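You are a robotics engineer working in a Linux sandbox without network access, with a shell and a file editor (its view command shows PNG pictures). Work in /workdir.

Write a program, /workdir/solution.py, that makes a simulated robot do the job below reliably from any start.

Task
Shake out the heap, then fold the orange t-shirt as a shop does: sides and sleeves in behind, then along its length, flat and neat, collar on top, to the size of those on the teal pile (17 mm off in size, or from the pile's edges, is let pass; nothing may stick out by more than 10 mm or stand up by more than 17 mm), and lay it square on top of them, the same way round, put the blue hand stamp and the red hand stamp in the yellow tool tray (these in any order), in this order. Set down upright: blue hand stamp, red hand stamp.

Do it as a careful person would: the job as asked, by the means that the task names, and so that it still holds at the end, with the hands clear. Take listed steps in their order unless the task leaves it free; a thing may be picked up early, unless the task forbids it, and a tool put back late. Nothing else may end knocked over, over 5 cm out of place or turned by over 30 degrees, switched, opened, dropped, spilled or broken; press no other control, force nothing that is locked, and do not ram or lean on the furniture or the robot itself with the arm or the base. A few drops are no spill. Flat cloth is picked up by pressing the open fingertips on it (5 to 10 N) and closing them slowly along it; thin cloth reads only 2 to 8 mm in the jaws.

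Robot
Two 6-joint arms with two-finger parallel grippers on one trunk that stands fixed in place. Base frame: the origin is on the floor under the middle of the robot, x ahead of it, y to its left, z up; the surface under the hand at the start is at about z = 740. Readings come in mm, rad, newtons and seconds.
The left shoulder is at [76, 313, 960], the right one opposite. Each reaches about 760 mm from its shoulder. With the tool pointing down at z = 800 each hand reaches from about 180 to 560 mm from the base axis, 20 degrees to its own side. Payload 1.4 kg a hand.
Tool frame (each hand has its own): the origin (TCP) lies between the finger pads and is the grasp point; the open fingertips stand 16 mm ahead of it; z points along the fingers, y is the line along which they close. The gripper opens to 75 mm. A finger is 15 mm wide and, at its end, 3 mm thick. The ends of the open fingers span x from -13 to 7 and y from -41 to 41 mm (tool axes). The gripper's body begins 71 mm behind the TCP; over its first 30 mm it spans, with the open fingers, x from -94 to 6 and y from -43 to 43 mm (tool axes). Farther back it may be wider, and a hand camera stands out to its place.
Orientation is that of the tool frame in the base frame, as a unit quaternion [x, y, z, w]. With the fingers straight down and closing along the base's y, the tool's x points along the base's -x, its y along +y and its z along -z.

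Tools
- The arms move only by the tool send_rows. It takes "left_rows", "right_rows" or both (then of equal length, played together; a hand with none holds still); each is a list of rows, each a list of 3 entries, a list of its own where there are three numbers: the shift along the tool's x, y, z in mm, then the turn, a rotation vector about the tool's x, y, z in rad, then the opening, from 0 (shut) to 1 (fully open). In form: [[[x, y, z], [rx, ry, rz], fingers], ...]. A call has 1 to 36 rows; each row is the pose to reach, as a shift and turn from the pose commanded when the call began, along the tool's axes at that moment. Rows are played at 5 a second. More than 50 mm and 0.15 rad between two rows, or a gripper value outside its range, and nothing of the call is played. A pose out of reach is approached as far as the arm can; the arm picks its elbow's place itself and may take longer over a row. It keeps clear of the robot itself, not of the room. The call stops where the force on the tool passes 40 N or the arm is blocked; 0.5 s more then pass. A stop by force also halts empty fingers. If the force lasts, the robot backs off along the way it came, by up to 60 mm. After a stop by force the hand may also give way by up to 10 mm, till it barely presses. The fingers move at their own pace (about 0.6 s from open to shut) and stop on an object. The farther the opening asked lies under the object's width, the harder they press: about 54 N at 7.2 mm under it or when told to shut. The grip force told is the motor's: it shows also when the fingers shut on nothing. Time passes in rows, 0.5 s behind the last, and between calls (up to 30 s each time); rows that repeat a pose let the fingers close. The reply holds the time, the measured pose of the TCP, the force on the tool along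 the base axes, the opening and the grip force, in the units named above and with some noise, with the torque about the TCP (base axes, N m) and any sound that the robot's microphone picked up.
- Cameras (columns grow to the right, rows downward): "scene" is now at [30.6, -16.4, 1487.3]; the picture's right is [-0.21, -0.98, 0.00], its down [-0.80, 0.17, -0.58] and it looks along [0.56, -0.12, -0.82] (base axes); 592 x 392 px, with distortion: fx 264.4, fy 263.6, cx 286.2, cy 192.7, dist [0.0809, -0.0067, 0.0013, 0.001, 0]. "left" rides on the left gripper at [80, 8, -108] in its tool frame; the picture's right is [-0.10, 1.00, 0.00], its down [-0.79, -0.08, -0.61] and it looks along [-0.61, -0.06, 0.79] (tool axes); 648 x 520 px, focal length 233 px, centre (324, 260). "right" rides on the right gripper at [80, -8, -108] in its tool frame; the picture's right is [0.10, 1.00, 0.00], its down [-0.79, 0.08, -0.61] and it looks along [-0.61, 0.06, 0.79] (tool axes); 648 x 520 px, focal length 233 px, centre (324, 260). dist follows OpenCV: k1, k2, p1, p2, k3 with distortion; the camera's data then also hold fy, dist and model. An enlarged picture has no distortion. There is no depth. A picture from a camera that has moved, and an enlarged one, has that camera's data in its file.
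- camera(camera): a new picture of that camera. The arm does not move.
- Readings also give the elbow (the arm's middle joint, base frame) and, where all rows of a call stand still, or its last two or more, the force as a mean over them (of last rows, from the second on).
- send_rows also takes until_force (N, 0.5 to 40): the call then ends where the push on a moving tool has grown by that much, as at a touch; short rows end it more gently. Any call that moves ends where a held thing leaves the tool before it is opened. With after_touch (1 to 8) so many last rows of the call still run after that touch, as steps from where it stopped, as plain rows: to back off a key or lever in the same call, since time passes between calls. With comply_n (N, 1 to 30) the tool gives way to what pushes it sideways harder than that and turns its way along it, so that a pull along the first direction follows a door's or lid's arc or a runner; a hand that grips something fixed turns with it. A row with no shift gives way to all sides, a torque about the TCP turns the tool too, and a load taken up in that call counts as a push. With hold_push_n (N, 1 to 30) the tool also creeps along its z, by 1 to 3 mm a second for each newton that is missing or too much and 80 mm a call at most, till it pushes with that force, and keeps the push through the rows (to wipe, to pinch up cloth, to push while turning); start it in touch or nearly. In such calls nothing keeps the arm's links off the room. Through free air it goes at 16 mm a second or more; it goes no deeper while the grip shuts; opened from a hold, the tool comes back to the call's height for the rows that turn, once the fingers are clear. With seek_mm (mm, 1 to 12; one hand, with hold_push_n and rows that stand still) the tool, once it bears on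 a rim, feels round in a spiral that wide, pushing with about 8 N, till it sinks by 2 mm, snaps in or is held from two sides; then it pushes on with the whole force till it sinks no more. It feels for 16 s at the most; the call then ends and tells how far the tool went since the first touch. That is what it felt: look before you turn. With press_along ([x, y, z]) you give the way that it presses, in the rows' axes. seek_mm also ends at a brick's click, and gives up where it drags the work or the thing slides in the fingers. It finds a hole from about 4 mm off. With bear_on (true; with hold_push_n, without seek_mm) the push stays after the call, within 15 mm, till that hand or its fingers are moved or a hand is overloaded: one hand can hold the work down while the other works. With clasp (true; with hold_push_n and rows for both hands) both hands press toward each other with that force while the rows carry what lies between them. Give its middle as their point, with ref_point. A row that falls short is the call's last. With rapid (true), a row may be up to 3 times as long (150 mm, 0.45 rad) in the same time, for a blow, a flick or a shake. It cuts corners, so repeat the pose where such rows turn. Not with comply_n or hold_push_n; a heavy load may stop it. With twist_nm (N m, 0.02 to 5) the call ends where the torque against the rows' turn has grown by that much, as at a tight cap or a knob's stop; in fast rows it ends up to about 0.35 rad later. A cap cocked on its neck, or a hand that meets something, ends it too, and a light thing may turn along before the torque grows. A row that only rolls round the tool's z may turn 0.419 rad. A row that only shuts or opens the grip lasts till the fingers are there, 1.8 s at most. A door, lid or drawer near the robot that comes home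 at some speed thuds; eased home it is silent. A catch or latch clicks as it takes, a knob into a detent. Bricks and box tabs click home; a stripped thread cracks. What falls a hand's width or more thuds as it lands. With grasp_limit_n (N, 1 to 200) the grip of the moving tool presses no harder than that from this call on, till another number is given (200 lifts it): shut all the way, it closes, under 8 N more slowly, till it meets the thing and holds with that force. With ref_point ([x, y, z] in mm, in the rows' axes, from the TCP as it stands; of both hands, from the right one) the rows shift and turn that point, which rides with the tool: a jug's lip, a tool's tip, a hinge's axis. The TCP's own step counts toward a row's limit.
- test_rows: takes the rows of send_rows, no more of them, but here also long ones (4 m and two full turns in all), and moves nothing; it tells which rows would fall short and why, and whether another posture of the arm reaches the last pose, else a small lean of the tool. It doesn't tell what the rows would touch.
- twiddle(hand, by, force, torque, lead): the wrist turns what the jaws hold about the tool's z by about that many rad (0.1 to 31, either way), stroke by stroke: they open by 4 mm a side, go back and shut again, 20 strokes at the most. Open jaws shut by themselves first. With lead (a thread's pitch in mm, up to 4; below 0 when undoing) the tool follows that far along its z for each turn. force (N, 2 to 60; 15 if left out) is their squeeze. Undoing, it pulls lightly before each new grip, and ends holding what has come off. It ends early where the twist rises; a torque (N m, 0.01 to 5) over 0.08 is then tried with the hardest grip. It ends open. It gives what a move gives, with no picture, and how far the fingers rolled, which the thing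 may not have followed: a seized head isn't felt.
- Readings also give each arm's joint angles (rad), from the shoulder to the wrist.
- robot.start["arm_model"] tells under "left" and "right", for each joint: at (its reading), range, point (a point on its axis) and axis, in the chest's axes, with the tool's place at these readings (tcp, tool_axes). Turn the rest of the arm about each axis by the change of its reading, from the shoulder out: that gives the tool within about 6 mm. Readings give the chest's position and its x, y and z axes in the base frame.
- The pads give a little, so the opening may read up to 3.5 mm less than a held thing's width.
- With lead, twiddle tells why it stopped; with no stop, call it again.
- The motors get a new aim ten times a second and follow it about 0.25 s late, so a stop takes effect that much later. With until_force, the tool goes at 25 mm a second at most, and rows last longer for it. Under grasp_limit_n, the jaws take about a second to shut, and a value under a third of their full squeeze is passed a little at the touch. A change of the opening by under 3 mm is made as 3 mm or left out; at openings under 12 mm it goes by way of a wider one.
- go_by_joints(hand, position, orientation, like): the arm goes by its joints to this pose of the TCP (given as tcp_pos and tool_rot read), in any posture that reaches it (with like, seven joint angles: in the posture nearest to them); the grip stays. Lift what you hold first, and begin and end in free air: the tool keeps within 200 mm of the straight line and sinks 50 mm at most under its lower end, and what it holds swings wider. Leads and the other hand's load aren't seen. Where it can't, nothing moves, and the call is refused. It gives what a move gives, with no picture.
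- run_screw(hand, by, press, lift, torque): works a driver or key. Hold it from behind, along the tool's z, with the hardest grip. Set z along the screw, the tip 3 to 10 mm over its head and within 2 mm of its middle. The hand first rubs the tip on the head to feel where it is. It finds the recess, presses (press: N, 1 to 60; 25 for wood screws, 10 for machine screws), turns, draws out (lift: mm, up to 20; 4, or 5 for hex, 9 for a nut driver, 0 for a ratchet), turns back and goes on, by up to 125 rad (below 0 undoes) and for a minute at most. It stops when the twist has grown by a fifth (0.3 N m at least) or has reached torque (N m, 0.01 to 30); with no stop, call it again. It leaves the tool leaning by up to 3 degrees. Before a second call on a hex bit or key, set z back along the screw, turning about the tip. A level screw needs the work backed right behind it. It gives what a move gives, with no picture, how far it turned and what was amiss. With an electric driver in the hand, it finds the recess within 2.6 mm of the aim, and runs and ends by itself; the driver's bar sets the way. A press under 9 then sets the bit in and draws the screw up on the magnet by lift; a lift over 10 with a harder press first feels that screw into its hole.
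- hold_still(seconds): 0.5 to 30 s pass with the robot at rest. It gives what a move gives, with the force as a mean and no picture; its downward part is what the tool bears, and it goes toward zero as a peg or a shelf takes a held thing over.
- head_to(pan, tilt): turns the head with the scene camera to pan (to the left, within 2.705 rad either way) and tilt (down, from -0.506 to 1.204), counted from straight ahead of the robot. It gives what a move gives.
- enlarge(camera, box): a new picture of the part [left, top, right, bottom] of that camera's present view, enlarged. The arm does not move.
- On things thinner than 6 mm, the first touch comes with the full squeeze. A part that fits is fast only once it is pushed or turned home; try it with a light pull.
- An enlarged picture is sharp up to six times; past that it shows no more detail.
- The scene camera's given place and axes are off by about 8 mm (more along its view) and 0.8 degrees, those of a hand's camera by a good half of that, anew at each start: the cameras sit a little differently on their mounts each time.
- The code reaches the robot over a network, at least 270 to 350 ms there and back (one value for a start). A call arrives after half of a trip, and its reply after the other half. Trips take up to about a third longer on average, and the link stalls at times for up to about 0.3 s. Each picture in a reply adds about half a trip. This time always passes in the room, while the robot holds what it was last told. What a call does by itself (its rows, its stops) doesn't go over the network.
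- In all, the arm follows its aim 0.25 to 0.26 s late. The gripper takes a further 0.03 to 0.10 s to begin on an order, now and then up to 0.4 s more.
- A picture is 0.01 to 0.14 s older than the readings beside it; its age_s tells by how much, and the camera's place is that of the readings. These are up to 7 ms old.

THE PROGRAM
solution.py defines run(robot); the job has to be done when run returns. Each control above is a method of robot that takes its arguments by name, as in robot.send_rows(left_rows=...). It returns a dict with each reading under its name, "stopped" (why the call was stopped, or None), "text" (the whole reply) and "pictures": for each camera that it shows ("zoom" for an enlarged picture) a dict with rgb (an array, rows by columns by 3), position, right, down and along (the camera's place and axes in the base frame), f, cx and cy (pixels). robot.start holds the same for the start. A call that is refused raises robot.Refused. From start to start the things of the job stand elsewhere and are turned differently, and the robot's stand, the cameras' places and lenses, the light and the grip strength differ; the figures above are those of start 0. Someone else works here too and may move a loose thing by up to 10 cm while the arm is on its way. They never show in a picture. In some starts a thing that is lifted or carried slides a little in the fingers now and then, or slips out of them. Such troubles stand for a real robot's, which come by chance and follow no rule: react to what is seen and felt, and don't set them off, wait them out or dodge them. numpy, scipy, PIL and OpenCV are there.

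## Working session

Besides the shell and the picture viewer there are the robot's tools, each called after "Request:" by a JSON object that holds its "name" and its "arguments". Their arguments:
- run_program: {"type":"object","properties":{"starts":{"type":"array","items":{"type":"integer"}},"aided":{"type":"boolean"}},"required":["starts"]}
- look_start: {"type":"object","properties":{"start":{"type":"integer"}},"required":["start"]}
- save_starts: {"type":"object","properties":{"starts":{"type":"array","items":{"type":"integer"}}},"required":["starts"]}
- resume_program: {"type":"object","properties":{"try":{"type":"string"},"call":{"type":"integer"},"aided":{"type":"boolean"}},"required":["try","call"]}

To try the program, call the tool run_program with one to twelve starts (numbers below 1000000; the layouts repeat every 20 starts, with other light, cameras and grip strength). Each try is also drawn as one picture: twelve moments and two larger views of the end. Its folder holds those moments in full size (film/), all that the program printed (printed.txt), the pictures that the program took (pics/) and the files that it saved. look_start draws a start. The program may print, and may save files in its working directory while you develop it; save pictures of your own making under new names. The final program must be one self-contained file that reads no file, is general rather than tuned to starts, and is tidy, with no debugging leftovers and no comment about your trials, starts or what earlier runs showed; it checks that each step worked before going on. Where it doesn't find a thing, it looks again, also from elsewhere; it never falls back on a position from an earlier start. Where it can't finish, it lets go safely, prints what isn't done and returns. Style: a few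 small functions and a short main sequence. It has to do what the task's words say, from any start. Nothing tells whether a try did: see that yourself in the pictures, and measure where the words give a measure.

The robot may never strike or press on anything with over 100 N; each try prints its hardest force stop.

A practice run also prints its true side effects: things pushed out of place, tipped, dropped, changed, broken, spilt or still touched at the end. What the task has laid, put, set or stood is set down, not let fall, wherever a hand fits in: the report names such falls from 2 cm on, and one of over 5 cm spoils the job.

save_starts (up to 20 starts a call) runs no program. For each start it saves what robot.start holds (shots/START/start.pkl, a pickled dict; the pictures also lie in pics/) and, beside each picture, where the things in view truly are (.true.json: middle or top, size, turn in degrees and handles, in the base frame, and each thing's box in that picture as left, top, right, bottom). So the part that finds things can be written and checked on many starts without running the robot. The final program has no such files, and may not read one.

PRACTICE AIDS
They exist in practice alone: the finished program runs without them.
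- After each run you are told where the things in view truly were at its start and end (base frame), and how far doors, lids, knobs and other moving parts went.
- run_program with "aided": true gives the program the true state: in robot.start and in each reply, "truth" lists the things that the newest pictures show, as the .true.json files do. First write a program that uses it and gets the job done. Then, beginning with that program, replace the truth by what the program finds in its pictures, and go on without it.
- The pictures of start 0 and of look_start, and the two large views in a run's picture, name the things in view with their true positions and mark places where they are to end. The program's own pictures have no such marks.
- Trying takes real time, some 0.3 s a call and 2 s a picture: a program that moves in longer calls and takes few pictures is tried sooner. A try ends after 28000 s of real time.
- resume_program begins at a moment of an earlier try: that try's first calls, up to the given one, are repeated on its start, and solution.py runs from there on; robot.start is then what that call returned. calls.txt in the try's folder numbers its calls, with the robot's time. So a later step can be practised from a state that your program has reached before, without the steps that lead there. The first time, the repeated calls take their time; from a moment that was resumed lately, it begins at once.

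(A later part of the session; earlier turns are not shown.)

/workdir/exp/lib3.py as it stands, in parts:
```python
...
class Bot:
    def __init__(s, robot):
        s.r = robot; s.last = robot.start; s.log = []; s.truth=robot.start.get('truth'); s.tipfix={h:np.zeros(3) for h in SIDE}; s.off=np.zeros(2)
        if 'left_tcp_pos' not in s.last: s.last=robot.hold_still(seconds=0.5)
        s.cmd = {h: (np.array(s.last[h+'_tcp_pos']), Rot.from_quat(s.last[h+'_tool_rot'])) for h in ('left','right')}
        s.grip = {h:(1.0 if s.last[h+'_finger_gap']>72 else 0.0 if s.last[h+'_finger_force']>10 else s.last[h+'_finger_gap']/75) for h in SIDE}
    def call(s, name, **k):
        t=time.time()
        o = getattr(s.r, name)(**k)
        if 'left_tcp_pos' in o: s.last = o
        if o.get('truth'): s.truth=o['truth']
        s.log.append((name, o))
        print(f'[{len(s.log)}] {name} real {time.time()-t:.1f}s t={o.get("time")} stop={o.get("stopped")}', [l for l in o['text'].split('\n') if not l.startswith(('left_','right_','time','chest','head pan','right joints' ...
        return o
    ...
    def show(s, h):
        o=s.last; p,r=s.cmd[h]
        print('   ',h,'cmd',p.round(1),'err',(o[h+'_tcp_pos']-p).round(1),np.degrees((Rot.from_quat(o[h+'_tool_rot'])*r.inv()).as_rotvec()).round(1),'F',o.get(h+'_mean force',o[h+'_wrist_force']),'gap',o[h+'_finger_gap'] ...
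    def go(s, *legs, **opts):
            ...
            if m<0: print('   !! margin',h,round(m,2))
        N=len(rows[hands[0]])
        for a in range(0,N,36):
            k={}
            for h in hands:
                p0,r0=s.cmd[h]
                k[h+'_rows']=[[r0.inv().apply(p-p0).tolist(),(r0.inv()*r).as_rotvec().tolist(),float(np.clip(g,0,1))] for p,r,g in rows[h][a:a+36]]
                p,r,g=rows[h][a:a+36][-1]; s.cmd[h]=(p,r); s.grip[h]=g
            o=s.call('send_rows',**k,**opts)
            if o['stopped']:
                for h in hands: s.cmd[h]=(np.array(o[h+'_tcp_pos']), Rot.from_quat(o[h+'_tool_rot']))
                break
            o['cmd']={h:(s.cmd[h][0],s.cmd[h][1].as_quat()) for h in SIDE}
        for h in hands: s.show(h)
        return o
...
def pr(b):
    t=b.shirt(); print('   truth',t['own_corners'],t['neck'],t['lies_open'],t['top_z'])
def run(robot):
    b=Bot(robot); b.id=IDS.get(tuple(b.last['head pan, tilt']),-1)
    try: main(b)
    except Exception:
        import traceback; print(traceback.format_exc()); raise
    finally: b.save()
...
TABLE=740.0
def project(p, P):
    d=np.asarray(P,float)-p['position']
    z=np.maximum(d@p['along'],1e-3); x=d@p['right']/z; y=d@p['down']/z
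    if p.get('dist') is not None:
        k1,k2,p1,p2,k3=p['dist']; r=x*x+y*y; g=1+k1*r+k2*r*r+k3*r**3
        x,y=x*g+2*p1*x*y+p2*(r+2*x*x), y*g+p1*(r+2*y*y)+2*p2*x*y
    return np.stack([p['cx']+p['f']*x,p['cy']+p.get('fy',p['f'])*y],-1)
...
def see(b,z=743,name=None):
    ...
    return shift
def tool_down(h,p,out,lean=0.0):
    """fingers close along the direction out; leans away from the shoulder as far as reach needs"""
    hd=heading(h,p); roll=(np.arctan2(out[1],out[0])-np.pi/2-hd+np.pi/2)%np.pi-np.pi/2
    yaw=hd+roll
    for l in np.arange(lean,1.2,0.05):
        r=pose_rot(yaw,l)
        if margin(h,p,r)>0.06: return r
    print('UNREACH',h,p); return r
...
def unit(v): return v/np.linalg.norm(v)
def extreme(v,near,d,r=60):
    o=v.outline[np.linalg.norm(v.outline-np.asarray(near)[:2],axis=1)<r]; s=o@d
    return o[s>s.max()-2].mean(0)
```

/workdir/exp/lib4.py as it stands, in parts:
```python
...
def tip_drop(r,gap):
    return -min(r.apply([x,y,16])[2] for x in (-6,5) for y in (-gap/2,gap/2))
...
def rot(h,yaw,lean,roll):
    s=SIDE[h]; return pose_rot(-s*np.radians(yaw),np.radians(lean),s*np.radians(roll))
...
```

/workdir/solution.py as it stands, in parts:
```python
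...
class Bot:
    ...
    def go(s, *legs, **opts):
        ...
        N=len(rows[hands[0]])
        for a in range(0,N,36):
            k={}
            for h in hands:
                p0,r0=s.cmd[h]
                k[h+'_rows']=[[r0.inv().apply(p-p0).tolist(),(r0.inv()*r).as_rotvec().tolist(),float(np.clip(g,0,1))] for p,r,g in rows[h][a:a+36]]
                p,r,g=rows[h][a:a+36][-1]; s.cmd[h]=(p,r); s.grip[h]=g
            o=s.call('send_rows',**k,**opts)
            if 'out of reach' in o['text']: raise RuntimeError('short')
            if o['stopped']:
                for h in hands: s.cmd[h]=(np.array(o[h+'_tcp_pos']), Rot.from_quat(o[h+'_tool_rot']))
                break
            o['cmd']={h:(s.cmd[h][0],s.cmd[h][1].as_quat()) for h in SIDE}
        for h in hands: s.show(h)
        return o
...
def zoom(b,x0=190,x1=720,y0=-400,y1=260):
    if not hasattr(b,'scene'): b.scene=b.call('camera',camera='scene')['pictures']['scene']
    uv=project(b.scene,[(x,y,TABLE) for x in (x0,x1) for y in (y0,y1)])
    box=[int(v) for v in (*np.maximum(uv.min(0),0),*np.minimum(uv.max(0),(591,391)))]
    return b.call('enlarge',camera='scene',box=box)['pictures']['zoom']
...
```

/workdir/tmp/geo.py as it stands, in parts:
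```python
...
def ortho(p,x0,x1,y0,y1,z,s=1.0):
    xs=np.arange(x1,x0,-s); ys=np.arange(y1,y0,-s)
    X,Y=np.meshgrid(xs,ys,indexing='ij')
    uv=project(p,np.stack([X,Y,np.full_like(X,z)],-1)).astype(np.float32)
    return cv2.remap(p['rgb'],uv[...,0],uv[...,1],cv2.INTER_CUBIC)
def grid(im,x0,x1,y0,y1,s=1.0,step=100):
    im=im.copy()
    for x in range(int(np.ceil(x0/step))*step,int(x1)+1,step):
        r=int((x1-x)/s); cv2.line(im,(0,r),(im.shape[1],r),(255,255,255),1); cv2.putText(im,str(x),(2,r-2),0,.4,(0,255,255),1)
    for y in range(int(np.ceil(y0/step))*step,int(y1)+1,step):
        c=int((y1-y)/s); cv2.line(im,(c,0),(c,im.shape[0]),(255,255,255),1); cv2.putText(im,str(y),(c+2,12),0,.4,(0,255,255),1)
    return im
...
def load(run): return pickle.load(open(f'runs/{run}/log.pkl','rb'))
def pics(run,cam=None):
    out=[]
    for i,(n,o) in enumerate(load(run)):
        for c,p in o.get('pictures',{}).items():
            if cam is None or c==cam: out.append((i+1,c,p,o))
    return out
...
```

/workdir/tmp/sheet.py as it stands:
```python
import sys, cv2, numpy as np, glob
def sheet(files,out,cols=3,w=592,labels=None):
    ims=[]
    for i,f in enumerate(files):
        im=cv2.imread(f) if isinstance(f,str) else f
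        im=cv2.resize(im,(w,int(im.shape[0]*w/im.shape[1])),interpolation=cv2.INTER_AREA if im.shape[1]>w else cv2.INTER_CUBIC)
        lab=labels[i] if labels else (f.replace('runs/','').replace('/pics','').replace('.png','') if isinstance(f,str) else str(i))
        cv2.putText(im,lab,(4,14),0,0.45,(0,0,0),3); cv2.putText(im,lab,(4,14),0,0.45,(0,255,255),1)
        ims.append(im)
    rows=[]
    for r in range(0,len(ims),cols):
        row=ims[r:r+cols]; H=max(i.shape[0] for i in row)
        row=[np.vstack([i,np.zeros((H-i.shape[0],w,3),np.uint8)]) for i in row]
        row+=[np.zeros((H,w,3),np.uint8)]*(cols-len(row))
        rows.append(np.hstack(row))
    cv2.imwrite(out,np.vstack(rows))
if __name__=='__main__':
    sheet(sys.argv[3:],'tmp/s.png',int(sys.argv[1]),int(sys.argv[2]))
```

View /workdir/tmp/s.png

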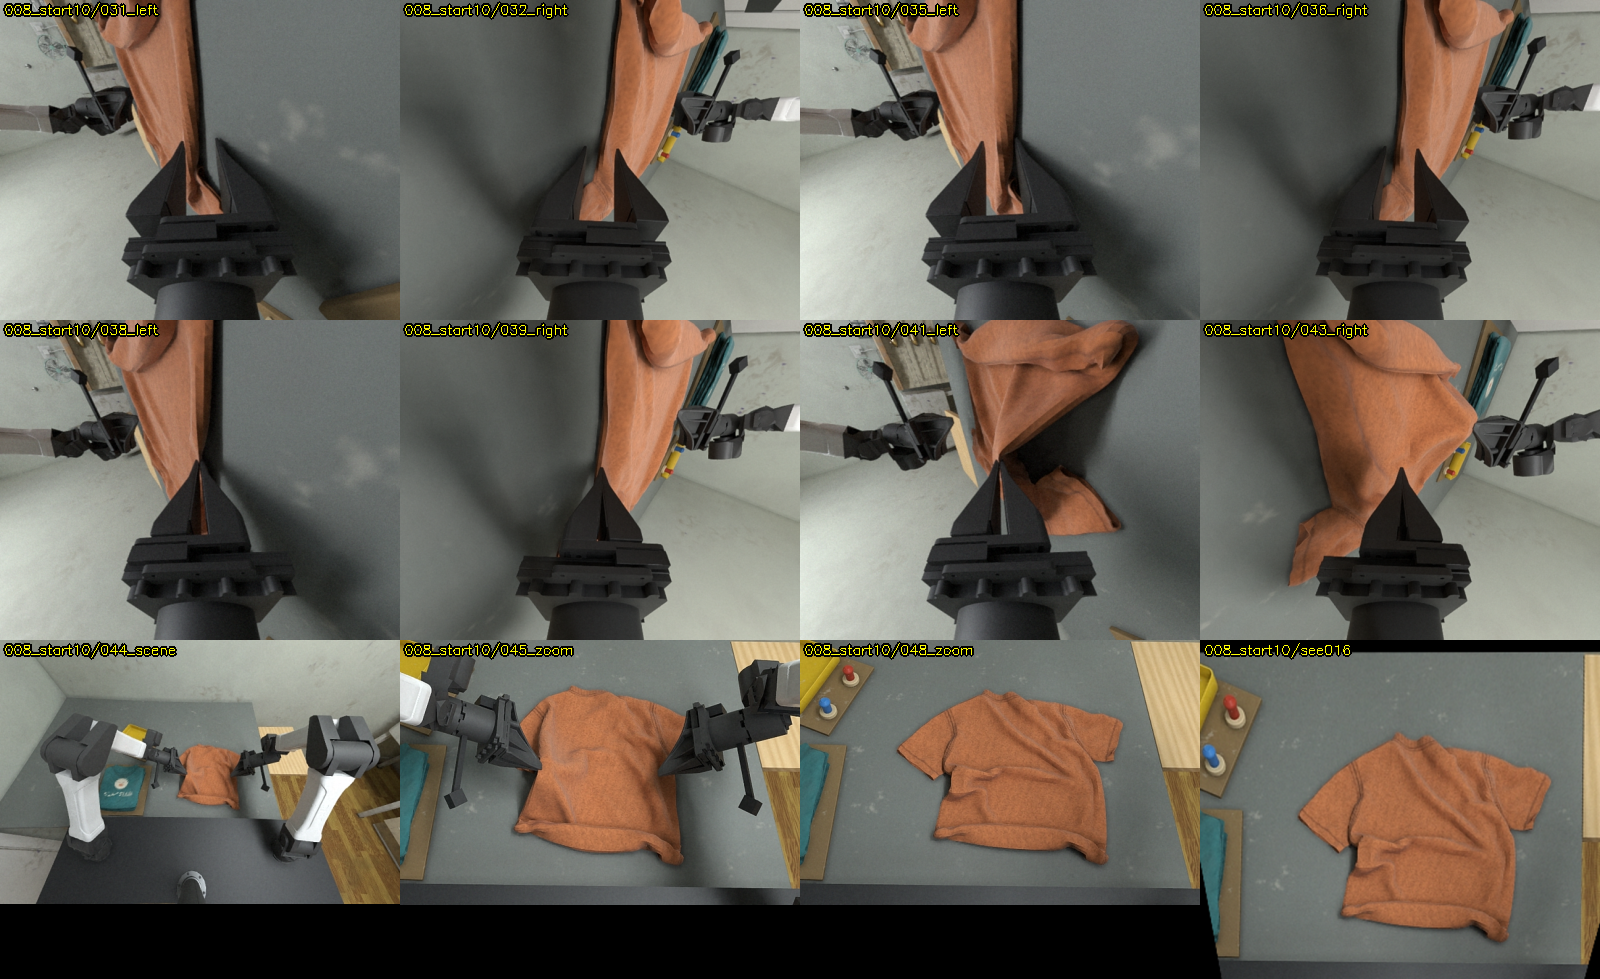

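```bash
cd /workdir; cat > exp/lib5.py <<'E'
import time, pickle, builtins
_f=[]
def print(*a):
    _f.append(' '.join(str(x) for x in a))
IDS={(-0.211, 0.956): 0, (0.01, 1.068): 1, (-0.028, 1.075): 2, (-0.047, 1.068): 3, (-0.017, 1.005): 4, (-0.058, 1.014): 5, (-0.12, 0.981): 6, (-0.124, 1.077): 7, (0.026, 1.114): 8, (0.003, 1.066): 9, (-0.021, 1.049): 10, (-0.105, 1.086): 11, (0.028, 1.187): 12, (0.131, 1.072): 13, (0.028, 1.077): 14, (-0.206, 1.157): 15, (-0.01, 1.075): 16, (-0.141, 1.052): 17, (-0.127, 1.201): 18, (-0.077, 1.075): 19}
import numpy as np, cv2
np.set_printoptions(precision=1,suppress=True,linewidth=200)
from scipy import ndimage
from scipy.spatial.transform import Rotation as Rot
BASE={'left':np.array([60.,300.,960.]),'right':np.array([60.,-300.,960.])}
SIDE={'left':1,'right':-1}; OTHER={'left':'right','right':'left'}
TABLE=740.0; TIP=np.array([-2.,0,16])
def A(*v): return np.array(v,float)
def unit(v): return np.asarray(v,float)/np.linalg.norm(v)
def margin(hand,tip,r):
    x,y,z=r.as_matrix().T
    w=np.asarray(tip,float)-42*x-182.4*z-BASE[hand]
    q=np.arctan2(w[1],w[0]); best=-9
    for q1 in (q, q-np.sign(q)*np.pi):
        out=np.array([np.cos(q1),np.sin(q1),0]); side=np.array([-out[1],out[0],0])
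        q6=np.arcsin(np.clip(z@side,-1,1))
        lean=np.arctan2(z@out,-z[2])
        a=w@out-20-73.7*np.sin(lean); b=w[2]+73.7*np.cos(lean)
        d=np.hypot(a,b); L1,L2=264.0,252.2
        q4=np.pi+0.24-np.arccos(np.clip((L1*L1+L2*L2-d*d)/(2*L1*L2),-1,1))
        q2=np.arctan2(a,b)-np.arccos(np.clip((L1*L1+d*d-L2*L2)/(2*L1*d),-1,1))
        q5=np.pi-lean-q2-q4
        y0=side-z*(z@side)
        q7=np.arctan2(y0@x*-1,y0@y)
        best=max(best,min((514-d)/200,1.536-abs(q5),1.536-abs(q6),2.06-abs(q7),q2+1.536,2.06-q2,2.0-abs(q1),3.054-q4))
    return best
def tilt(v): return Rot.from_rotvec([v[1],-v[0],0])
def down(yaw=0.0,lean=(0,0)): return tilt(lean)*Rot.from_euler('z',yaw)*Rot.from_euler('y',np.pi)
def outward(h,p): return unit(np.asarray(p,float)[:2]-BASE[h][:2])
def heading(h,p): d=outward(h,p); return np.arctan2(d[1],d[0])
def reach(h,p,r,m=0.04):
    u=outward(h,p); best=(-9,r)
    for l in np.arange(0,1.9,0.02):
        q=tilt(l*u)*r; k=margin(h,p,q)
        if k>m: return q
        if k>best[0]: best=(k,q)
    print('   !! unreachable',h,p,round(best[0],2)); return best[1]
def closing(h,p,out,lean=(0,0)):
    hd=heading(h,p); return down(hd+(np.arctan2(out[1],out[0])-hd)%np.pi-np.pi/2,lean)
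class Bot:
    def __init__(s, robot):
        s.r = robot; s.last = robot.start; s.log = []; s.truth=robot.start.get('truth'); s.tipfix={h:np.zeros(3) for h in SIDE}; s.off=np.zeros(2)
        if 'left_tcp_pos' not in s.last: s.last=robot.hold_still(seconds=0.5)
        s.cmd = {h: s.pose(h) for h in SIDE}; s.want={h:s.cmd[h][1] for h in SIDE}
        s.grip = {h:(75.0 if s.last[h+'_finger_gap']>72 else 0.0 if s.last[h+'_finger_force']>10 else s.last[h+'_finger_gap']) for h in SIDE}
    def pose(s,h):
        r=Rot.from_quat(s.last[h+'_tool_rot']); return A(*s.last[h+'_tcp_pos'])+r.apply(TIP),r
    def err(s,h): return s.pose(h)[0]-s.cmd[h][0]
    def gap(s,h): return s.last[h+'_finger_gap']
    def call(s, name, **k):
        t=time.time()
        o = getattr(s.r, name)(**k)
        if 'left_tcp_pos' in o: s.last = o
        if o.get('truth'): s.truth=o['truth']
        s.log.append((name, o))
        if name not in('camera','enlarge'): print(f'[{len(s.log)}] {name} real {time.time()-t:.1f}s t={o.get("time")}', [l[:200] for l in o['text'].split('\n') if not l.startswith(('left_','right_','time','chest','head pan','right joints','left joints','taken','stops so'))] or '')
        return o
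    def shirt(s):
        t=[t for t in s.truth if 'orange' in t['name']]
        if t: s._shirt=t[0]
        return s._shirt
    def show(s, h):
        o=s.last; p,r=s.cmd[h]
        print('   ',h,'cmd',p.round(0),'z',r.apply([0,0,1]).round(1),'err',s.err(h),'F',A(*o.get(h+'_mean force',o[h+'_wrist_force'])),'gap',o[h+'_finger_gap'],o[h+'_finger_force'])
    def go(s, *legs, **opts):
        """legs: dicts with left/right=(tip,rot,gap mm) and step, n"""
        hands=[h for h in SIDE if any(h in l for l in legs)]; k=3 if opts.get('rapid') else 1
        cur={h:(s.cmd[h][0],s.want[h],s.grip[h]) for h in hands}; rows=[{h:(*s.cmd[h],s.grip[h]) for h in hands}]
        def between(a,b,t): return (a[0]+(b[0]-a[0])*t,a[1]*Rot.from_rotvec((a[1].inv()*b[1]).as_rotvec()*t),b[2])
        def count(a,b,step): return max(int(np.ceil(max(np.linalg.norm(a[h][0]-b[h][0])/step,(a[h][1].inv()*b[h][1]).magnitude()/(0.145*k),1e-6))) for h in hands)
        for leg in legs:
            to={h:tuple(c if v is None else (np.array(v,float) if i==0 else v) for i,(c,v) in enumerate(zip(cur[h],leg.get(h,(None,)*3)))) for h in hands}
            n=max(leg.get('n',1),count(cur,to,leg.get('step',46)))
            for i in range(1,n+1):
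                row={h:between(cur[h],to[h],i/n) for h in hands}
                row={h:(p,reach(h,p,r),g) for h,(p,r,g) in row.items()}
                a=rows[-1]; m=count(a,row,47*k)
                rows+=[{h:between(a[h],row[h],j/m) for h in hands} for j in range(1,m+1)]
            cur=to
        for h in hands: s.want[h]=cur[h][1]
        for a in range(1,len(rows),36):
            args={}
            for h in hands:
                p0,r0=s.cmd[h]; t0=p0-r0.apply(TIP)
                args[h+'_rows']=[[r0.inv().apply(p-r.apply(TIP)-t0).tolist(),(r0.inv()*r).as_rotvec().tolist(),g/75] for p,r,g in (row[h] for row in rows[a:a+36])]
                p,r,g=rows[a:a+36][-1][h]; s.cmd[h]=(p,r); s.grip[h]=g
            o=s.call('send_rows',**args,**opts)
            if 'out of reach' in o['text']: raise RuntimeError('short')
            if o['stopped']:
                for h in hands: s.cmd[h]=s.pose(h); s.want[h]=s.cmd[h][1]
                break
            o['cmd']={h:(s.cmd[h][0],s.cmd[h][1].as_quat()) for h in SIDE}
        for h in hands: s.show(h)
        return o
    def save(s):
        pickle.dump(s.log,open('log.pkl','wb')); open('log.txt','w').write('\n'.join(_f)+'\n')
def pr(b):
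    t=b.shirt(); print('   truth',str(t['own_corners']).replace('.0',''),t['neck'],t['lies_open'],t['top_z'])
def run(robot):
    b=Bot(robot); b.id=IDS.get(tuple(b.last['head pan, tilt']),-1)
    try: main(b)
    except Exception:
        import traceback; print(traceback.format_exc())
    finally: b.save()
def aside(h): 
    p=A(305,SIDE[h]*400,965); return (p,down(heading(h,p),0.3*outward(h,p)),75)
def cam(b,*c):
    for k in c: b.call('camera',camera=k)
def P(p=None,r=None,g=None): return (p,r,g)
E
python3 - <<'E'
s=open('/workdir/exp/lib3.py').read()
a=s.index('def project'); b=s.index('def tool_down')
open('/workdir/exp/lib5.py','a').write(s[a:b]+'''
def extreme(v,near,d,r=60):
    o=v.outline[np.linalg.norm(v.outline-np.asarray(near)[:2],axis=1)<r]; s=o@d
    return o[s>s.max()-2].mean(0)
def drop(r,gap): return -min(r.apply([x,y,0])[2] for x in (-5,6) for y in (-gap/2,gap/2))
def grab(b,T,gap=36,press=14,z=741,dbg=False):
    R={h:closing(h,xy,d) for h,(xy,d) in T.items()}
    Z={h:z+drop(reach(h,A(*T[h][0],z),R[h]),gap) for h in T}
    b.go({h:P(A(*T[h][0],Z[h]+90),R[h],gap) for h in T},{h:P(A(*T[h][0],Z[h]+10)) for h in T},{'n':1})
    E={h:b.err(h)[:2]*0.8 for h in T}
    b.go({**{h:P(A(*(T[h][0]-E[h]),Z[h]-press)) for h in T},'n':2},{'n':1})
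    if dbg: cam(b,*T)
    b.go({h:P(g=0) for h in T},{'n':1})
    if dbg: cam(b,*T)
    return R
def flip(b,h,xy,out,to,top,lean=0.5,end=8,gap=36):
    R=grab(b,{h:(xy,out)},gap=gap,dbg=True)
    d=unit(to-xy); legs=[]
    for a in np.radians([30,60,90,120,150,180]):
        q=xy+(to-xy)*(1-np.cos(a))/2; z=743+top*np.sin(a)+end*a/np.pi
        legs.append({h:P(A(*q,z),tilt(-d*lean*a/np.pi)*R[h]),'step':35})
    b.go(*legs,{'n':1}); cam(b,h)
    p,r=b.cmd[h]
    b.go({h:P(g=26)},{h:P(p+[*(d*25),25]),'n':2},{h:P(p+[*(d*25),110],R[h])})
''')
E
cat > tmp/last.sh <<'E'
R=$(ls -d runs/*|tail -1); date; cut -c1-200 $R/log.txt | ${FILT:-cat}; python3 tmp/sheet.py ${1:-5} ${2:-320} $(ls $R/pics/*left.png $R/pics/*right.png 2>/dev/null| grep -v /000_ | sort) $(ls $R/see*.png 2>/dev/null)
E
cat exp/lib5.py > solution.py; cat >> solution.py <<'E'
def main(b):
    flip(b,'right',A(472,-270),A(-0.3,-1),A(472,-68),85)
    b.go({'right':aside('right')}); see(b)
    flip(b,'right',A(272,-203),A(-0.6,-1),A(272,-135),35)
    b.go({'right':aside('right')}); see(b)
    flip(b,'left',A(480,100),A(-0.3,1),A(480,-80),75)
    flip(b,'left',A(270,62),A(-0.6,1),A(270,-12),35)
    b.go({'left':aside('left')}); see(b)
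E
python3 -c "
import solution as s, exp.lib4 as l, numpy as np
from scipy.spatial.transform import Rotation as R
rng=np.random.default_rng(0); e=0
for i in range(500):
    p=rng.uniform([200,-300,750],[600,300,1100]); r=s.down(rng.uniform(-2,2),rng.uniform(-.6,.6,2))
    e=max(e,abs(l.margin('left',p,r)-s.margin('left',p+r.apply(s.TIP),r)))
print(e)"
```

```text
2.220446049250313e-15
```

Request:
{"name": "resume_program", "arguments": {"try": "005_start10", "call": 19, "aided": true}}

```text
start 10: the program ran to its end; ended at 160 s after 39 calls; force stops 0; side effects: none; picture: runs/010_start10/film.png
truly, at the start (base frame, mm): orange t-shirt middle [316.0, -252.0, 772.0], its own corners (two of the hem, then the upper outer ends) [[320.0, -331.0, 741.0], [311.0, -259.0, 741.0], [414.0, -203.0, 741.0], [239.0, -307.0, 741.0]], the middle of its top edge [338.0, -168.0, 745.0], 20% lying open; blue hand stamp middle [528.0, 260.0, 771.0], turned -112.0 degrees; tray top [617.0, 345.0, 753.0], turned -112.0 degrees; red hand stamp middle [611.0, 226.0, 771.0], turned -112.0 degrees; folded teal t-shirt middle [330.0, 329.0, 780.0], turned -90.0 degrees; folded teal t-shirt middle [323.0, 334.0, 759.0], turned -92.0 degrees; shirt pile ware board middle [327.0, 332.0, 744.0], turned -91.0 degrees
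truly, at the end (base frame, mm): orange t-shirt middle [407.0, -75.0, 752.0], its own corners (two of the hem, then the upper outer ends) [[320.0, -117.0, 773.0], [271.0, -14.0, 775.0], [469.0, -78.0, 762.0], [488.0, -54.0, 761.0]], the middle of its top edge [602.0, -87.0, 745.0], 44% lying open; blue hand stamp middle [528.0, 260.0, 771.0], turned -112.0 degrees; tray top [617.0, 345.0, 753.0], turned -112.0 degrees; red hand stamp middle [611.0, 226.0, 771.0], turned -112.0 degrees; folded teal t-shirt middle [330.0, 329.0, 780.0], turned -90.0 degrees; folded teal t-shirt middle [323.0, 334.0, 759.0], turned -92.0 degrees; shirt pile ware board middle [327.0, 332.0, 744.0], turned -91.0 degrees; yellow tool tray middle [617.0, 345.0, 764.0], turned -112.0 degrees; class ware board middle [604.0, 315.0, 744.0], turned -112.0 degrees
```

```bash
cd /workdir; bash tmp/last.sh
```

```text
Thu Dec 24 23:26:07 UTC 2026
[1] send_rows real 1.3s t=91.8 
    right cmd [ 472. -270.  751.] z [ 0. -0. -1.] err [ 5.3 -3.2 10.7] F [-0.2  0.1  0.4] gap 35.9 0.1
[2] send_rows real 2.8s t=93.2 
    right cmd [ 468. -267.  727.] z [ 0. -0. -1.] err [ 5.9 -2.7 15.1] F [-0.5 -1.4  6.9] gap 35.9 0.1
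[4] send_rows real 21.5s t=99.7 
    right cmd [ 468. -267.  727.] z [ 0. -0. -1.] err [ 6.7  0.4 14.8] F [ 0.1 -0.6  4.6] gap 3.8 10.6
[6] send_rows real 11.9s t=103.7 
    right cmd [472. -68. 751.] z [ 0.2 -0.4 -0.9] err [ 2.4 -0.7  8.5] F [-2.3 -2.6  0.6] gap 3.8 10.0
[8] send_rows real 7.5s t=106.6 
    right cmd [472. -43. 861.] z [ 0.1  0.  -1. ] err [ 4.9  1.  -4.7] F [2.  1.5 0.3] gap 25.9 0.0
[9] send_rows real 2.1s t=109.2 
    right cmd [ 305. -400.  965.] z [ 0.3 -0.1 -1. ] err [ 3.1 -2.5 -0.3] F [1.3 0.3 1.1] gap 75.1 0.0
   area 91032
   truth [[300, -216, 759], [242, 62, 753], [469, 118, 741], [494, -46, 772]] [603.0, -89.0, 746.0] 0.59 775.0
[12] send_rows real 2.5s t=112.8 
    right cmd [ 272. -203.  751.] z [ 0. -0. -1.] err [4.3 3.4 6.4] F [ 0.1 -0.3  1.5] gap 35.9 0.0
[13] send_rows real 4.5s t=114.3 
    right cmd [ 269. -206.  727.] z [ 0. -0. -1.] err [ 5.7  4.8 17.3] F [-0.3 -2.9 15.1] gap 35.9 0.0
[15] send_rows real 9.6s t=117.2 
    right cmd [ 269. -206.  727.] z [ 0. -0. -1.] err [12.  15.3 17. ] F [-0.2 -0.4 14.2] gap 4.6 53.0
[17] send_rows real 9.9s t=120.1 
    right cmd [ 272. -135.  751.] z [ 0.  -0.5 -0.9] err [6.  3.8 6.3] F [-0.2 -0.9  2.8] gap 4.3 52.8
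[19] send_rows real 8.4s t=123.0 
    right cmd [ 272. -110.  861.] z [ 0. -0. -1.] err [3.  2.7 2.5] F [1.5 2.2 0.7] gap 26.2 0.2
[20] send_rows real 2.0s t=125.3 
    right cmd [ 305. -400.  965.] z [ 0.3 -0.1 -1. ] err [ 2.6 -0.1  0.7] F [-0.7  1.2 -0.2] gap 75.1 0.1
   area 88928
   truth [[321, -118, 773], [242, 64, 751], [469, 118, 741], [490, -48, 772]] [603.0, -89.0, 746.0] 0.57 788.0
[22] send_rows real 1.5s t=129.1 
    left cmd [480. 100. 751.] z [ 0.  0. -1.] err [ 4.4 -1.5 12.8] F [ 2.2 -0.1  0.9] gap 35.9 0.1
[23] send_rows real 2.5s t=130.5 
    left cmd [476. 101. 727.] z [ 0.  0. -1.] err [ 6.3 -2.2 15.2] F [0.2 0.8 3.6] gap 35.9 0.1
[25] send_rows real 7.1s t=133.1 
    left cmd [476. 101. 727.] z [ 0.  0. -1.] err [ 5.9 -2.6 14.9] F [-0.1  0.3  2.5] gap 1.9 52.8
[27] send_rows real 11.3s t=137.0 
    left cmd [480. -80. 751.] z [ 0.4  0.1 -0.9] err [ 0.9 -4.7 16.5] F [0.4 0.2 1.6] gap 1.9 52.9
[29] send_rows real 6.8s t=140.0 
    left cmd [ 480. -105.  861.] z [ 0.3 -0.3 -0.9] err [-0.9 -2.8 -1.7] F [ 4.1 -4.4  0.5] gap 25.9 0.1
[30] send_rows real 2.3s t=143.0 
    left cmd [270.  62. 751.] z [ 0.  0. -1.] err [ 2.1 -4.5 10.5] F [1.  0.  0.9] gap 35.9 0.1
[31] send_rows real 4.7s t=144.4 
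    left cmd [268.  66. 727.] z [ 0.  0. -1.] err [ 2.7 -6.8 15.5] F [0.2 0.9 8.4] gap 35.9 0.3
[33] send_rows real 22.0s t=150.9 
    left cmd [268.  66. 727.] z [ 0.  0. -1.] err [ 2.7 -7.7 14.2] F [0.1 0.2 5.2] gap 2.2 16.6
[35] send_rows real 9.3s t=153.8 
    left cmd [270. -12. 751.] z [ 0.   0.5 -0.9] err [ 1.4 -2.9 10.9] F [-1.7  3.1  1.6] gap 2.2 16.7
[37] send_rows real 8.3s t=156.8 
    left cmd [270. -37. 861.] z [ 0.  0. -1.] err [-0.5  0.1  1.1] F [ 1.5 -0.8  0. ] gap 26.2 0.0
[38] send_rows real 1.2s t=159.6 
    left cmd [305. 400. 965.] z [ 0.3  0.1 -1. ] err [ 0.7  0.8 -1.2] F [ 1.  -0.3  0.4] gap 75.1 0.1
   area 67640
   truth [[320, -117, 773], [271, -14, 775], [469, -78, 762], [488, -54, 761]] [602.0, -87.0, 745.0] 0.44 790.0
```

View /workdir/tmp/s.png

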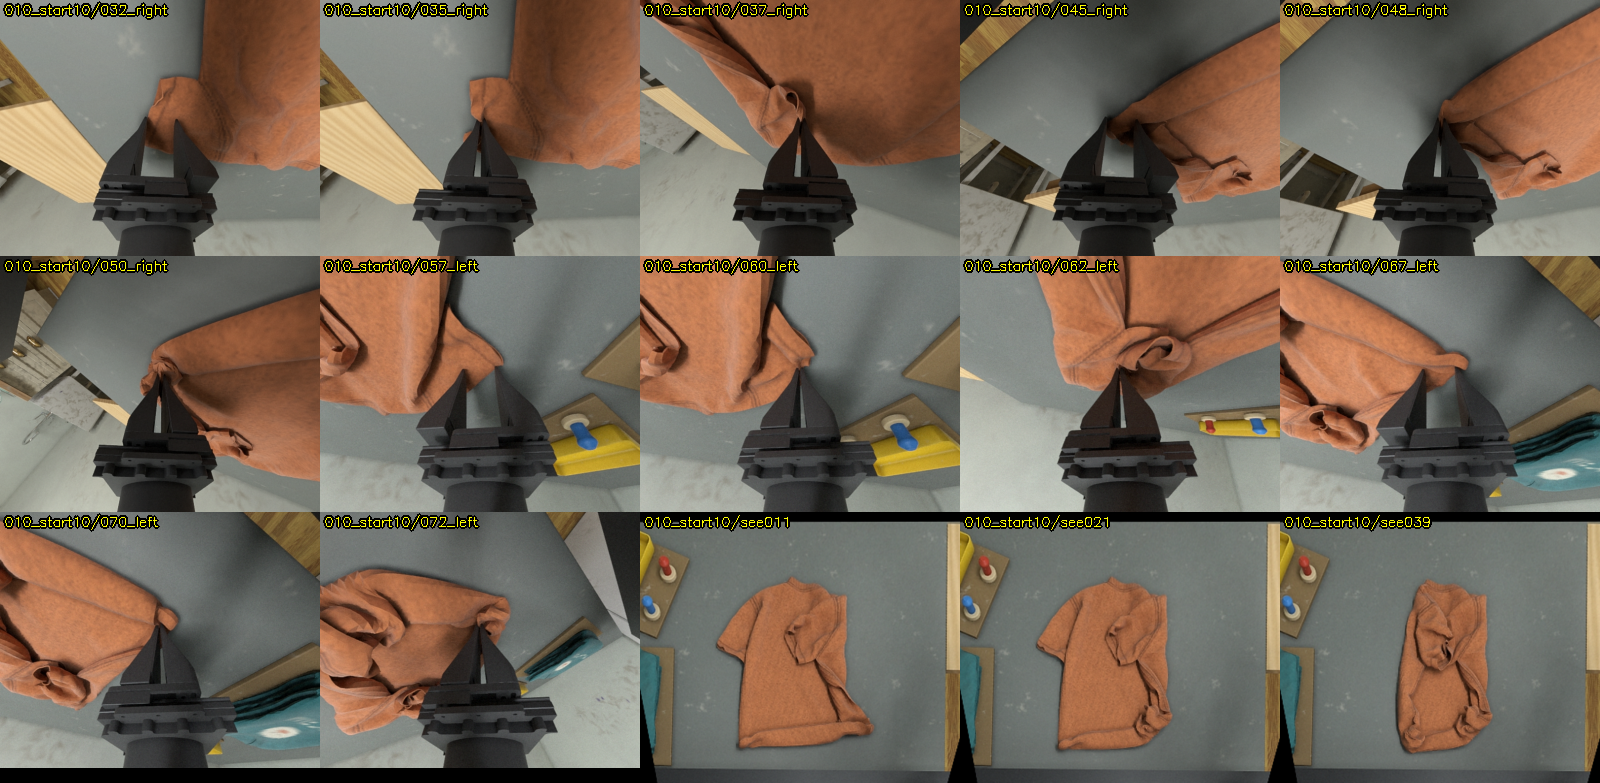

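```bash
cd /workdir; python3 - <<'E'
import sys; sys.path.insert(0,'tmp')
from geo import *
P=pics('010_start10','zoom')
ims=[grid(ortho(p,200,680,-260,160,750,0.7),200,680,-260,160,0.7) for i,c,p,o in (P[0],P[-1])]
cv2.imwrite('tmp/o.png',np.hstack(ims)[...,::-1])
E
```

```text
(no output)
```

View /workdir/tmp/o.png

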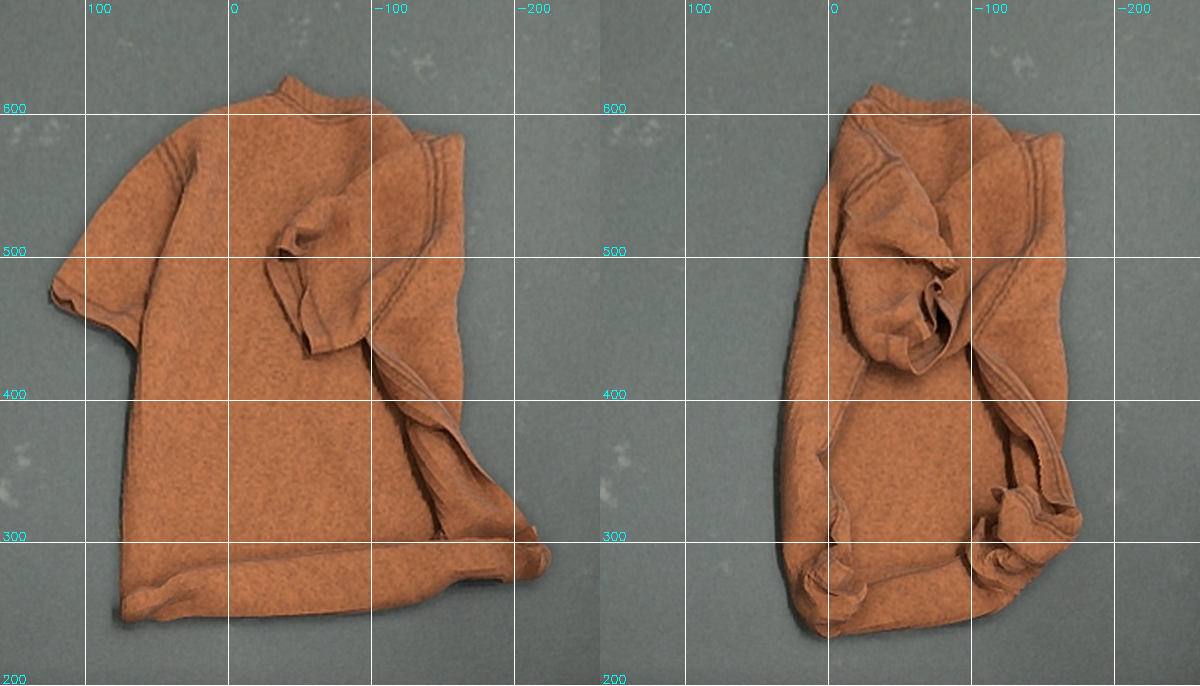

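```bash
cd /workdir; cat > tmp/fitplate.py <<'E'
import re, numpy as np, sys
sys.path.insert(0,'.')
from exp.lib4 import *
import builtins
from scipy.optimize import differential_evolution
D=[]
for l in open('runs/007_start1/log.txt'):
    m=re.match(r"(left|right) (-?\d+) (\d+) (-?\d+) neg.*\(row (\d+): the arm would meet the robot's body; short by ([\d.]+)",l)
    if m:
        h,yaw,lean,roll,row,sh=m.groups(); r=rot(h,int(yaw),int(lean),int(roll))
        D.append((h,r.as_matrix(),440-10*int(row)+float(sh),742+tip_drop(r,45),(yaw,lean,roll)))
def lim(q,h,R,z):
    xe,ze,rc,w,rw,zb=q
    pts=[(80,8*SIDE[h],-108,rc),(6,w,-zb,0),(6,-w,-zb,0),(-94,43,-71,0),(-94,-43,-71,0),(-44,0,-130,rw),(-44,0,-166,rw),(0,0,16,0)]
    out=[]
    for *p,rad in pts:
        d=R@p; dz=z+d[2]-ze
        out.append(-1e3 if dz>rad else xe+(rad if dz<0 else np.sqrt(rad*rad-dz*dz))-d[0])
    return max(out),int(np.argmax(out))
f=lambda q:np.mean([abs(lim(q,h,R,z)[0]-x) for h,R,x,z,_ in D])
s=differential_evolution(f,[(130,190),(760,900),(10,60),(40,90),(20,80),(50,100)],seed=0,maxiter=60,popsize=12)
builtins.print(s.x,s.fun)
for h,R,x,z,n in D:
    l,k=lim(s.x,h,R,z)
    if h=='left': builtins.print(n,round(x),round(l),k,(R@[80,8,-108]+[x,0,z]).round(0),end=' | ')
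E
python3 tmp/fitplate.py
```

```text
[173.4 851.9  12.8  52.6  28.7  68.9] 6.092201412395619
('0', '0', '0') 170 179 1 [ 90.   8. 866.] | ('0', '30', '0') 315 309 0 [192.   8. 812.] | ('0', '55', '0') 292 320 0 [158.   8. 752.] | ('0', '55', '90') 335 335 6 [251.  80. 838.] | ('0', '30', '90') 254 253 2 [207.  80. 865.] | ('45', '0', '0') 212 215 2 [161.  62. 866.] | ('45', '30', '0') 270 268 0 [188.  93. 812.] | ('45', '55', '0') 253 275 0 [164. 101. 752.] | ('45', '55', '90') 324 326 6 [321. 116. 838.] | ('45', '55', '-90') 315 308 0 [193.   9. 825.] | ('45', '30', '90') 291 291 4 [314.  90. 865.] | ('45', '30', '-90') 283 285 0 [183. -13. 857.] | ('90', '0', '0') 226 226 2 [234.  80. 866.] | ('90', '30', '0') 226 226 2 [234. 123. 812.] | ('90', '55', '0') 226 226 2 [234. 134. 752.] | ('90', '55', '-90') 266 266 0 [186.  93. 825.] | ('90', '30', '-90') 256 265 0 [176.  61. 857.] | ('135', '0', '0') 273 270 4 [335.  51. 866.] | ('135', '30', '0') 245 183 2 [338.  82. 812.] | ('-45', '0', '0') 211 215 1 [149. -51. 866.] | ('-45', '30', '0') 284 279 0 [191. -82. 812.] | ('-45', '30', '90') 264 264 0 [174.  23. 865.] | 
```

```bash
cd /workdir; cat >> exp/lib5.py <<'E'
PARTS=np.array([(80,0,-108,16),(6,54,-69,0),(6,-54,-69,0),(-94,43,-71,0),(-94,-43,-71,0),(-44,0,-130,30),(-44,0,-166,30),(0,0,16,0)],float)
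def plate_clear(tip,r):
    q=np.asarray(tip)+r.apply(PARTS[:,:3]-TIP)
    return (np.maximum(q[:,0]-175,q[:,2]-853)-PARTS[:,3]).min()
def level(r,dz=0.0):
    """rolls the tool about its z till the fingertips stand level"""
    x,y,z=r.as_matrix().T
    if abs(y[2])<0.06: return r
    for a in sorted(np.arange(-1.6,1.6,0.03),key=abs):
        q=r*Rot.from_rotvec([0,0,a])
        if abs(q.apply([0,1,0])[2])<0.06: return q
def pinch_rot(h,xy,out,z=741):
    a0=np.arctan2(out[1],out[0]); p=A(*xy,z); hd=heading(h,p); u=outward(h,p)
    for da in sorted(np.arange(-1.6,1.6,0.05),key=abs):
        yaw=hd+(a0+da-hd)%np.pi-np.pi/2
        r=reach(h,p,down(yaw),0.08)
        if abs(r.apply([0,1,0])[2])<0.07 and min(plate_clear(p+[0,0,dz],r) for dz in (-15,40))>6: return down(yaw)
    print('   !! no pinch rot',h,xy); return down(hd)
def grab(b,T,gap=36,press=14,z=741,dbg=False):
    R={h:pinch_rot(h,xy,d) for h,(xy,d) in T.items()}
    Z={h:z+drop(reach(h,A(*T[h][0],z),R[h]),gap) for h in T}
    b.go({h:P(A(*T[h][0],Z[h]+110),R[h],gap) for h in T},{h:P(A(*T[h][0],Z[h]+10)) for h in T},{'n':1})
    E={h:b.err(h)[:2]*0.8 for h in T}
    b.go({**{h:P(A(*(T[h][0]-E[h]),Z[h]-press)) for h in T},'n':2},{'n':1})
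    if dbg: cam(b,*T)
    b.go({h:P(g=0) for h in T},{'n':1})
    return R
def pair(x,y,w,z,turn=0.0,yaw=0.0,**k):
    e=A(-np.sin(turn),np.cos(turn),0)
    return {**{h:P(A(x,y,z)+SIDE[h]*w/2*e,None if yaw is None else down(turn/2-SIDE[h]*yaw)) for h in SIDE},**k}
def up(b,dz,hands=SIDE): return {h:P(b.cmd[h][0]+[0,0,dz]) for h in hands}
def let_go(b,away=(0,0),hands=SIDE):
    b.go({h:P(g=40) for h in hands},{**{h:P(b.cmd[h][0]+[*away,40]) for h in hands},'n':2},{h:P(b.cmd[h][0]+[*away,130]) for h in hands},{h:aside(h) for h in hands})
E
cat exp/lib5.py > solution.py; cat >> solution.py <<'E'
def shake(b,x,y,w,z,kind):
    if kind==0: return
    legs=[]
    for i in range(3):
        if kind==1: legs+=[pair(x,y,w,z+70,yaw=None,step=140),pair(x,y,w,z-50,yaw=None,step=140)]
        else: legs+=[pair(x+60,y,w,z,yaw=None,step=140),pair(x-60,y,w,z,yaw=None,step=140)]
    b.go(*legs,pair(x,y,w,z,yaw=None,step=140),{'n':3},rapid=True)
def hem(b,far_left=None):
    t=b.shirt(); C=np.array(t['own_corners'])[:2,:2]; mid=A(*t['centre'][:2])
    C=C[np.argsort(-C[:,0 if far_left else 1])]; T={}
    e=unit(C[0]-C[1]); n=A(e[1],-e[0]); n*=np.sign(n@(C.mean(0)-mid))
    for h,c in zip(SIDE,C): T[h]=(c-9*SIDE[h]*e-9*n,unit(SIDE[h]*e+0.5*n))
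    return T
def main(b):
    i=b.id; yc=-130 if i==4 else -80
    b.call('head_to',pan=0,tilt=1.05)
    t=b.shirt(); C=np.array(t['own_corners'])[2:,:2]; mid=A(*t['centre'][:2])
    T={h:(c-10*unit(c-mid),unit(c-mid)) for h,c in zip(SIDE,C)}
    b.go({'right':P(A(260,-330,960))})
    grab(b,T,dbg=True)
    b.go(up(b,100),pair(400,yc,330,1170,yaw=0.3),{'n':1})
    for w in (400,430,460): b.go(pair(400,yc,w,1170,yaw=None),{'n':2})
    W=430; b.go(pair(400,yc,W,1170,yaw=None))
    shake(b,400,yc,W,1170,i%3); pr(b); zoom(b)
    if i%2: b.go(pair(620,yc,W,1130,yaw=None),pair(560,yc,W,1040,yaw=None),pair(330,yc,W,830,yaw=None),pair(270,yc,W,770,yaw=0.7))
    else: b.go(pair(330,yc,W,1130,yaw=None),{'n':2},pair(620,yc,W,1130,yaw=None,step=140),pair(480,yc,W,920,yaw=None,step=130),pair(330,yc,W,830,yaw=None,step=90),pair(270,yc,W,770,yaw=0.7),rapid=True)
    let_go(b); see(b)
    grab(b,hem(b),dbg=True)
    W=265
    b.go(up(b,60),pair(430,-110,W,1100,yaw=0.2),{'n':1}); pr(b); zoom(b)
    b.go(pair(410,-150,W,1050,turn=0.9,yaw=0.2),pair(410,-110,W,900,turn=1.35,yaw=0.3),pair(410,0,W,790,turn=1.57,yaw=0.4),pair(410,30,W,765,turn=1.57,yaw=0.4))
    let_go(b); see(b)
    grab(b,hem(b,True),dbg=True)
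    yc+=40
    b.go(up(b,60),pair(400,0,W,1000,turn=-1.0,yaw=0.2),pair(330,yc,W,1250,yaw=0.2),{'n':1})
    shake(b,330,yc,W,1250,1+i%2); pr(b); zoom(b)
    k=i%4
    if k==0: b.go(pair(230,yc,W,1240,yaw=None),{'n':2},pair(300,yc,W,1150,yaw=None),pair(680,yc,W,790,yaw=None),pair(700,yc,W,765,yaw=None))
    if k==1: b.go(pair(230,yc,W,1230,yaw=None),{'n':3},pair(340,yc,W,1150,yaw=None,step=140),pair(660,yc,W,830,yaw=None,step=120),pair(700,yc,W,765,yaw=None),rapid=True)
    if k==2: b.go(pair(230,yc,W,1240,yaw=None),{'n':2},pair(230,yc,W,1140,yaw=None),pair(600,yc,W,800,yaw=None),pair(700,yc,W,765,yaw=None))
    if k==3: b.go(pair(400,yc,W,1240,yaw=None),{'n':2},pair(220,yc,W,1200,yaw=None,step=100),pair(360,yc,W,1060,yaw=None,step=110),pair(660,yc,W,810,yaw=None,step=110),pair(700,yc,W,765,yaw=None),rapid=True)
    let_go(b,(15,0)); see(b)
E
cat > tmp/dry.py <<'E'
"""dry run of solution.py against a kinematic stand-in: checks row limits, reach, plate"""
import sys, pickle, numpy as np, builtins, os
sys.path.insert(0,'/workdir'); os.chdir('/tmp')
import solution as S
from scipy.spatial.transform import Rotation as Rot
class Fake:
    Refused=Exception
    def __init__(s,n):
        s.start=pickle.load(open(f'/workdir/shots/{n}/start.pkl','rb')); s.o=dict(s.start); s.t=0; s.calls=0
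        s.o['text']=''; s.o['stopped']=None; s.truths=[]
    def out(s):
        s.calls+=1; o=dict(s.o); o['time']=round(s.t,1); o['truth']=s.truth; return o
    def send_rows(s,rapid=False,**k):
        for h in S.SIDE:
            rows=k.get(h+'_rows')
            if not rows: continue
            p=np.array(s.o[h+'_tcp_pos']); r=Rot.from_quat(s.o[h+'_tool_rot']); a=np.zeros(3); w=Rot.identity(); f=3 if rapid else 1
            for i,(d,v,g) in enumerate(rows):
                d=np.array(d); v=Rot.from_rotvec(v)
                if np.linalg.norm(d-a)>50*f or (w.inv()*v).magnitude()>0.15*f: builtins.print('ROW TOO LONG',h,i,np.linalg.norm(d-a),(w.inv()*v).magnitude())
                a,w=d,v; q=p+r.apply(d); R=r*v; tip=q+R.apply(S.TIP)
                c=S.plate_clear(tip,R); cz=(q+R.apply([80,0,-108]))[2]
                if c<0 or cz<770 or S.margin(h,tip,R)<0: builtins.print('call',s.calls+1,h,'row',i,tip.round(0),'plate',round(c),'cam z',round(cz),'margin',round(S.margin(h,tip,R),2))
            s.o[h+'_tcp_pos']=q.tolist(); s.o[h+'_tool_rot']=R.as_quat().tolist(); s.o[h+'_finger_gap']=max(g*75,2.5)
        s.t+=0.9+0.2*len(rows); return s.out()
    def __getattr__(s,n): return lambda **k: s.out()
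E
cat > tmp/d1.py <<'E'
exec(open('/workdir/tmp/dry.py').read())
seq=[dict(own_corners=[[320,-331,741],[311,-259,741],[414,-203,741],[239,-307,741]],centre=[316,-252,772]),
 dict(own_corners=[[590,60,741],[590,-220,741],[0,0,0],[0,0,0]],centre=[400,-80,772]),dict(own_corners=[[270,30,741],[550,30,741],[0,0,0],[0,0,0]],centre=[400,-80,772])]
for n in (0,1,2,3):
    f=Fake(n); st=[0]
    def T(): f.truth=[dict(seq[min(st[0],2)],name='orange',neck=0,lies_open=0,top_z=0)]
    T(); f.start['truth']=f.truth
    def see(b): st[0]+=1; T(); b.truth=f.truth
    S.see=see; S.zoom=lambda b:None; S._f.clear(); S.Bot.save=lambda s:None
    S.run(f); print(n,f.t,[l for l in S._f if '!!' in l or 'Trace' in l])
E
python3 tmp/d1.py
```

```text
0 73.4 []
1 75.10000000000002 []
2 76.9 []
3 71.4 []
```

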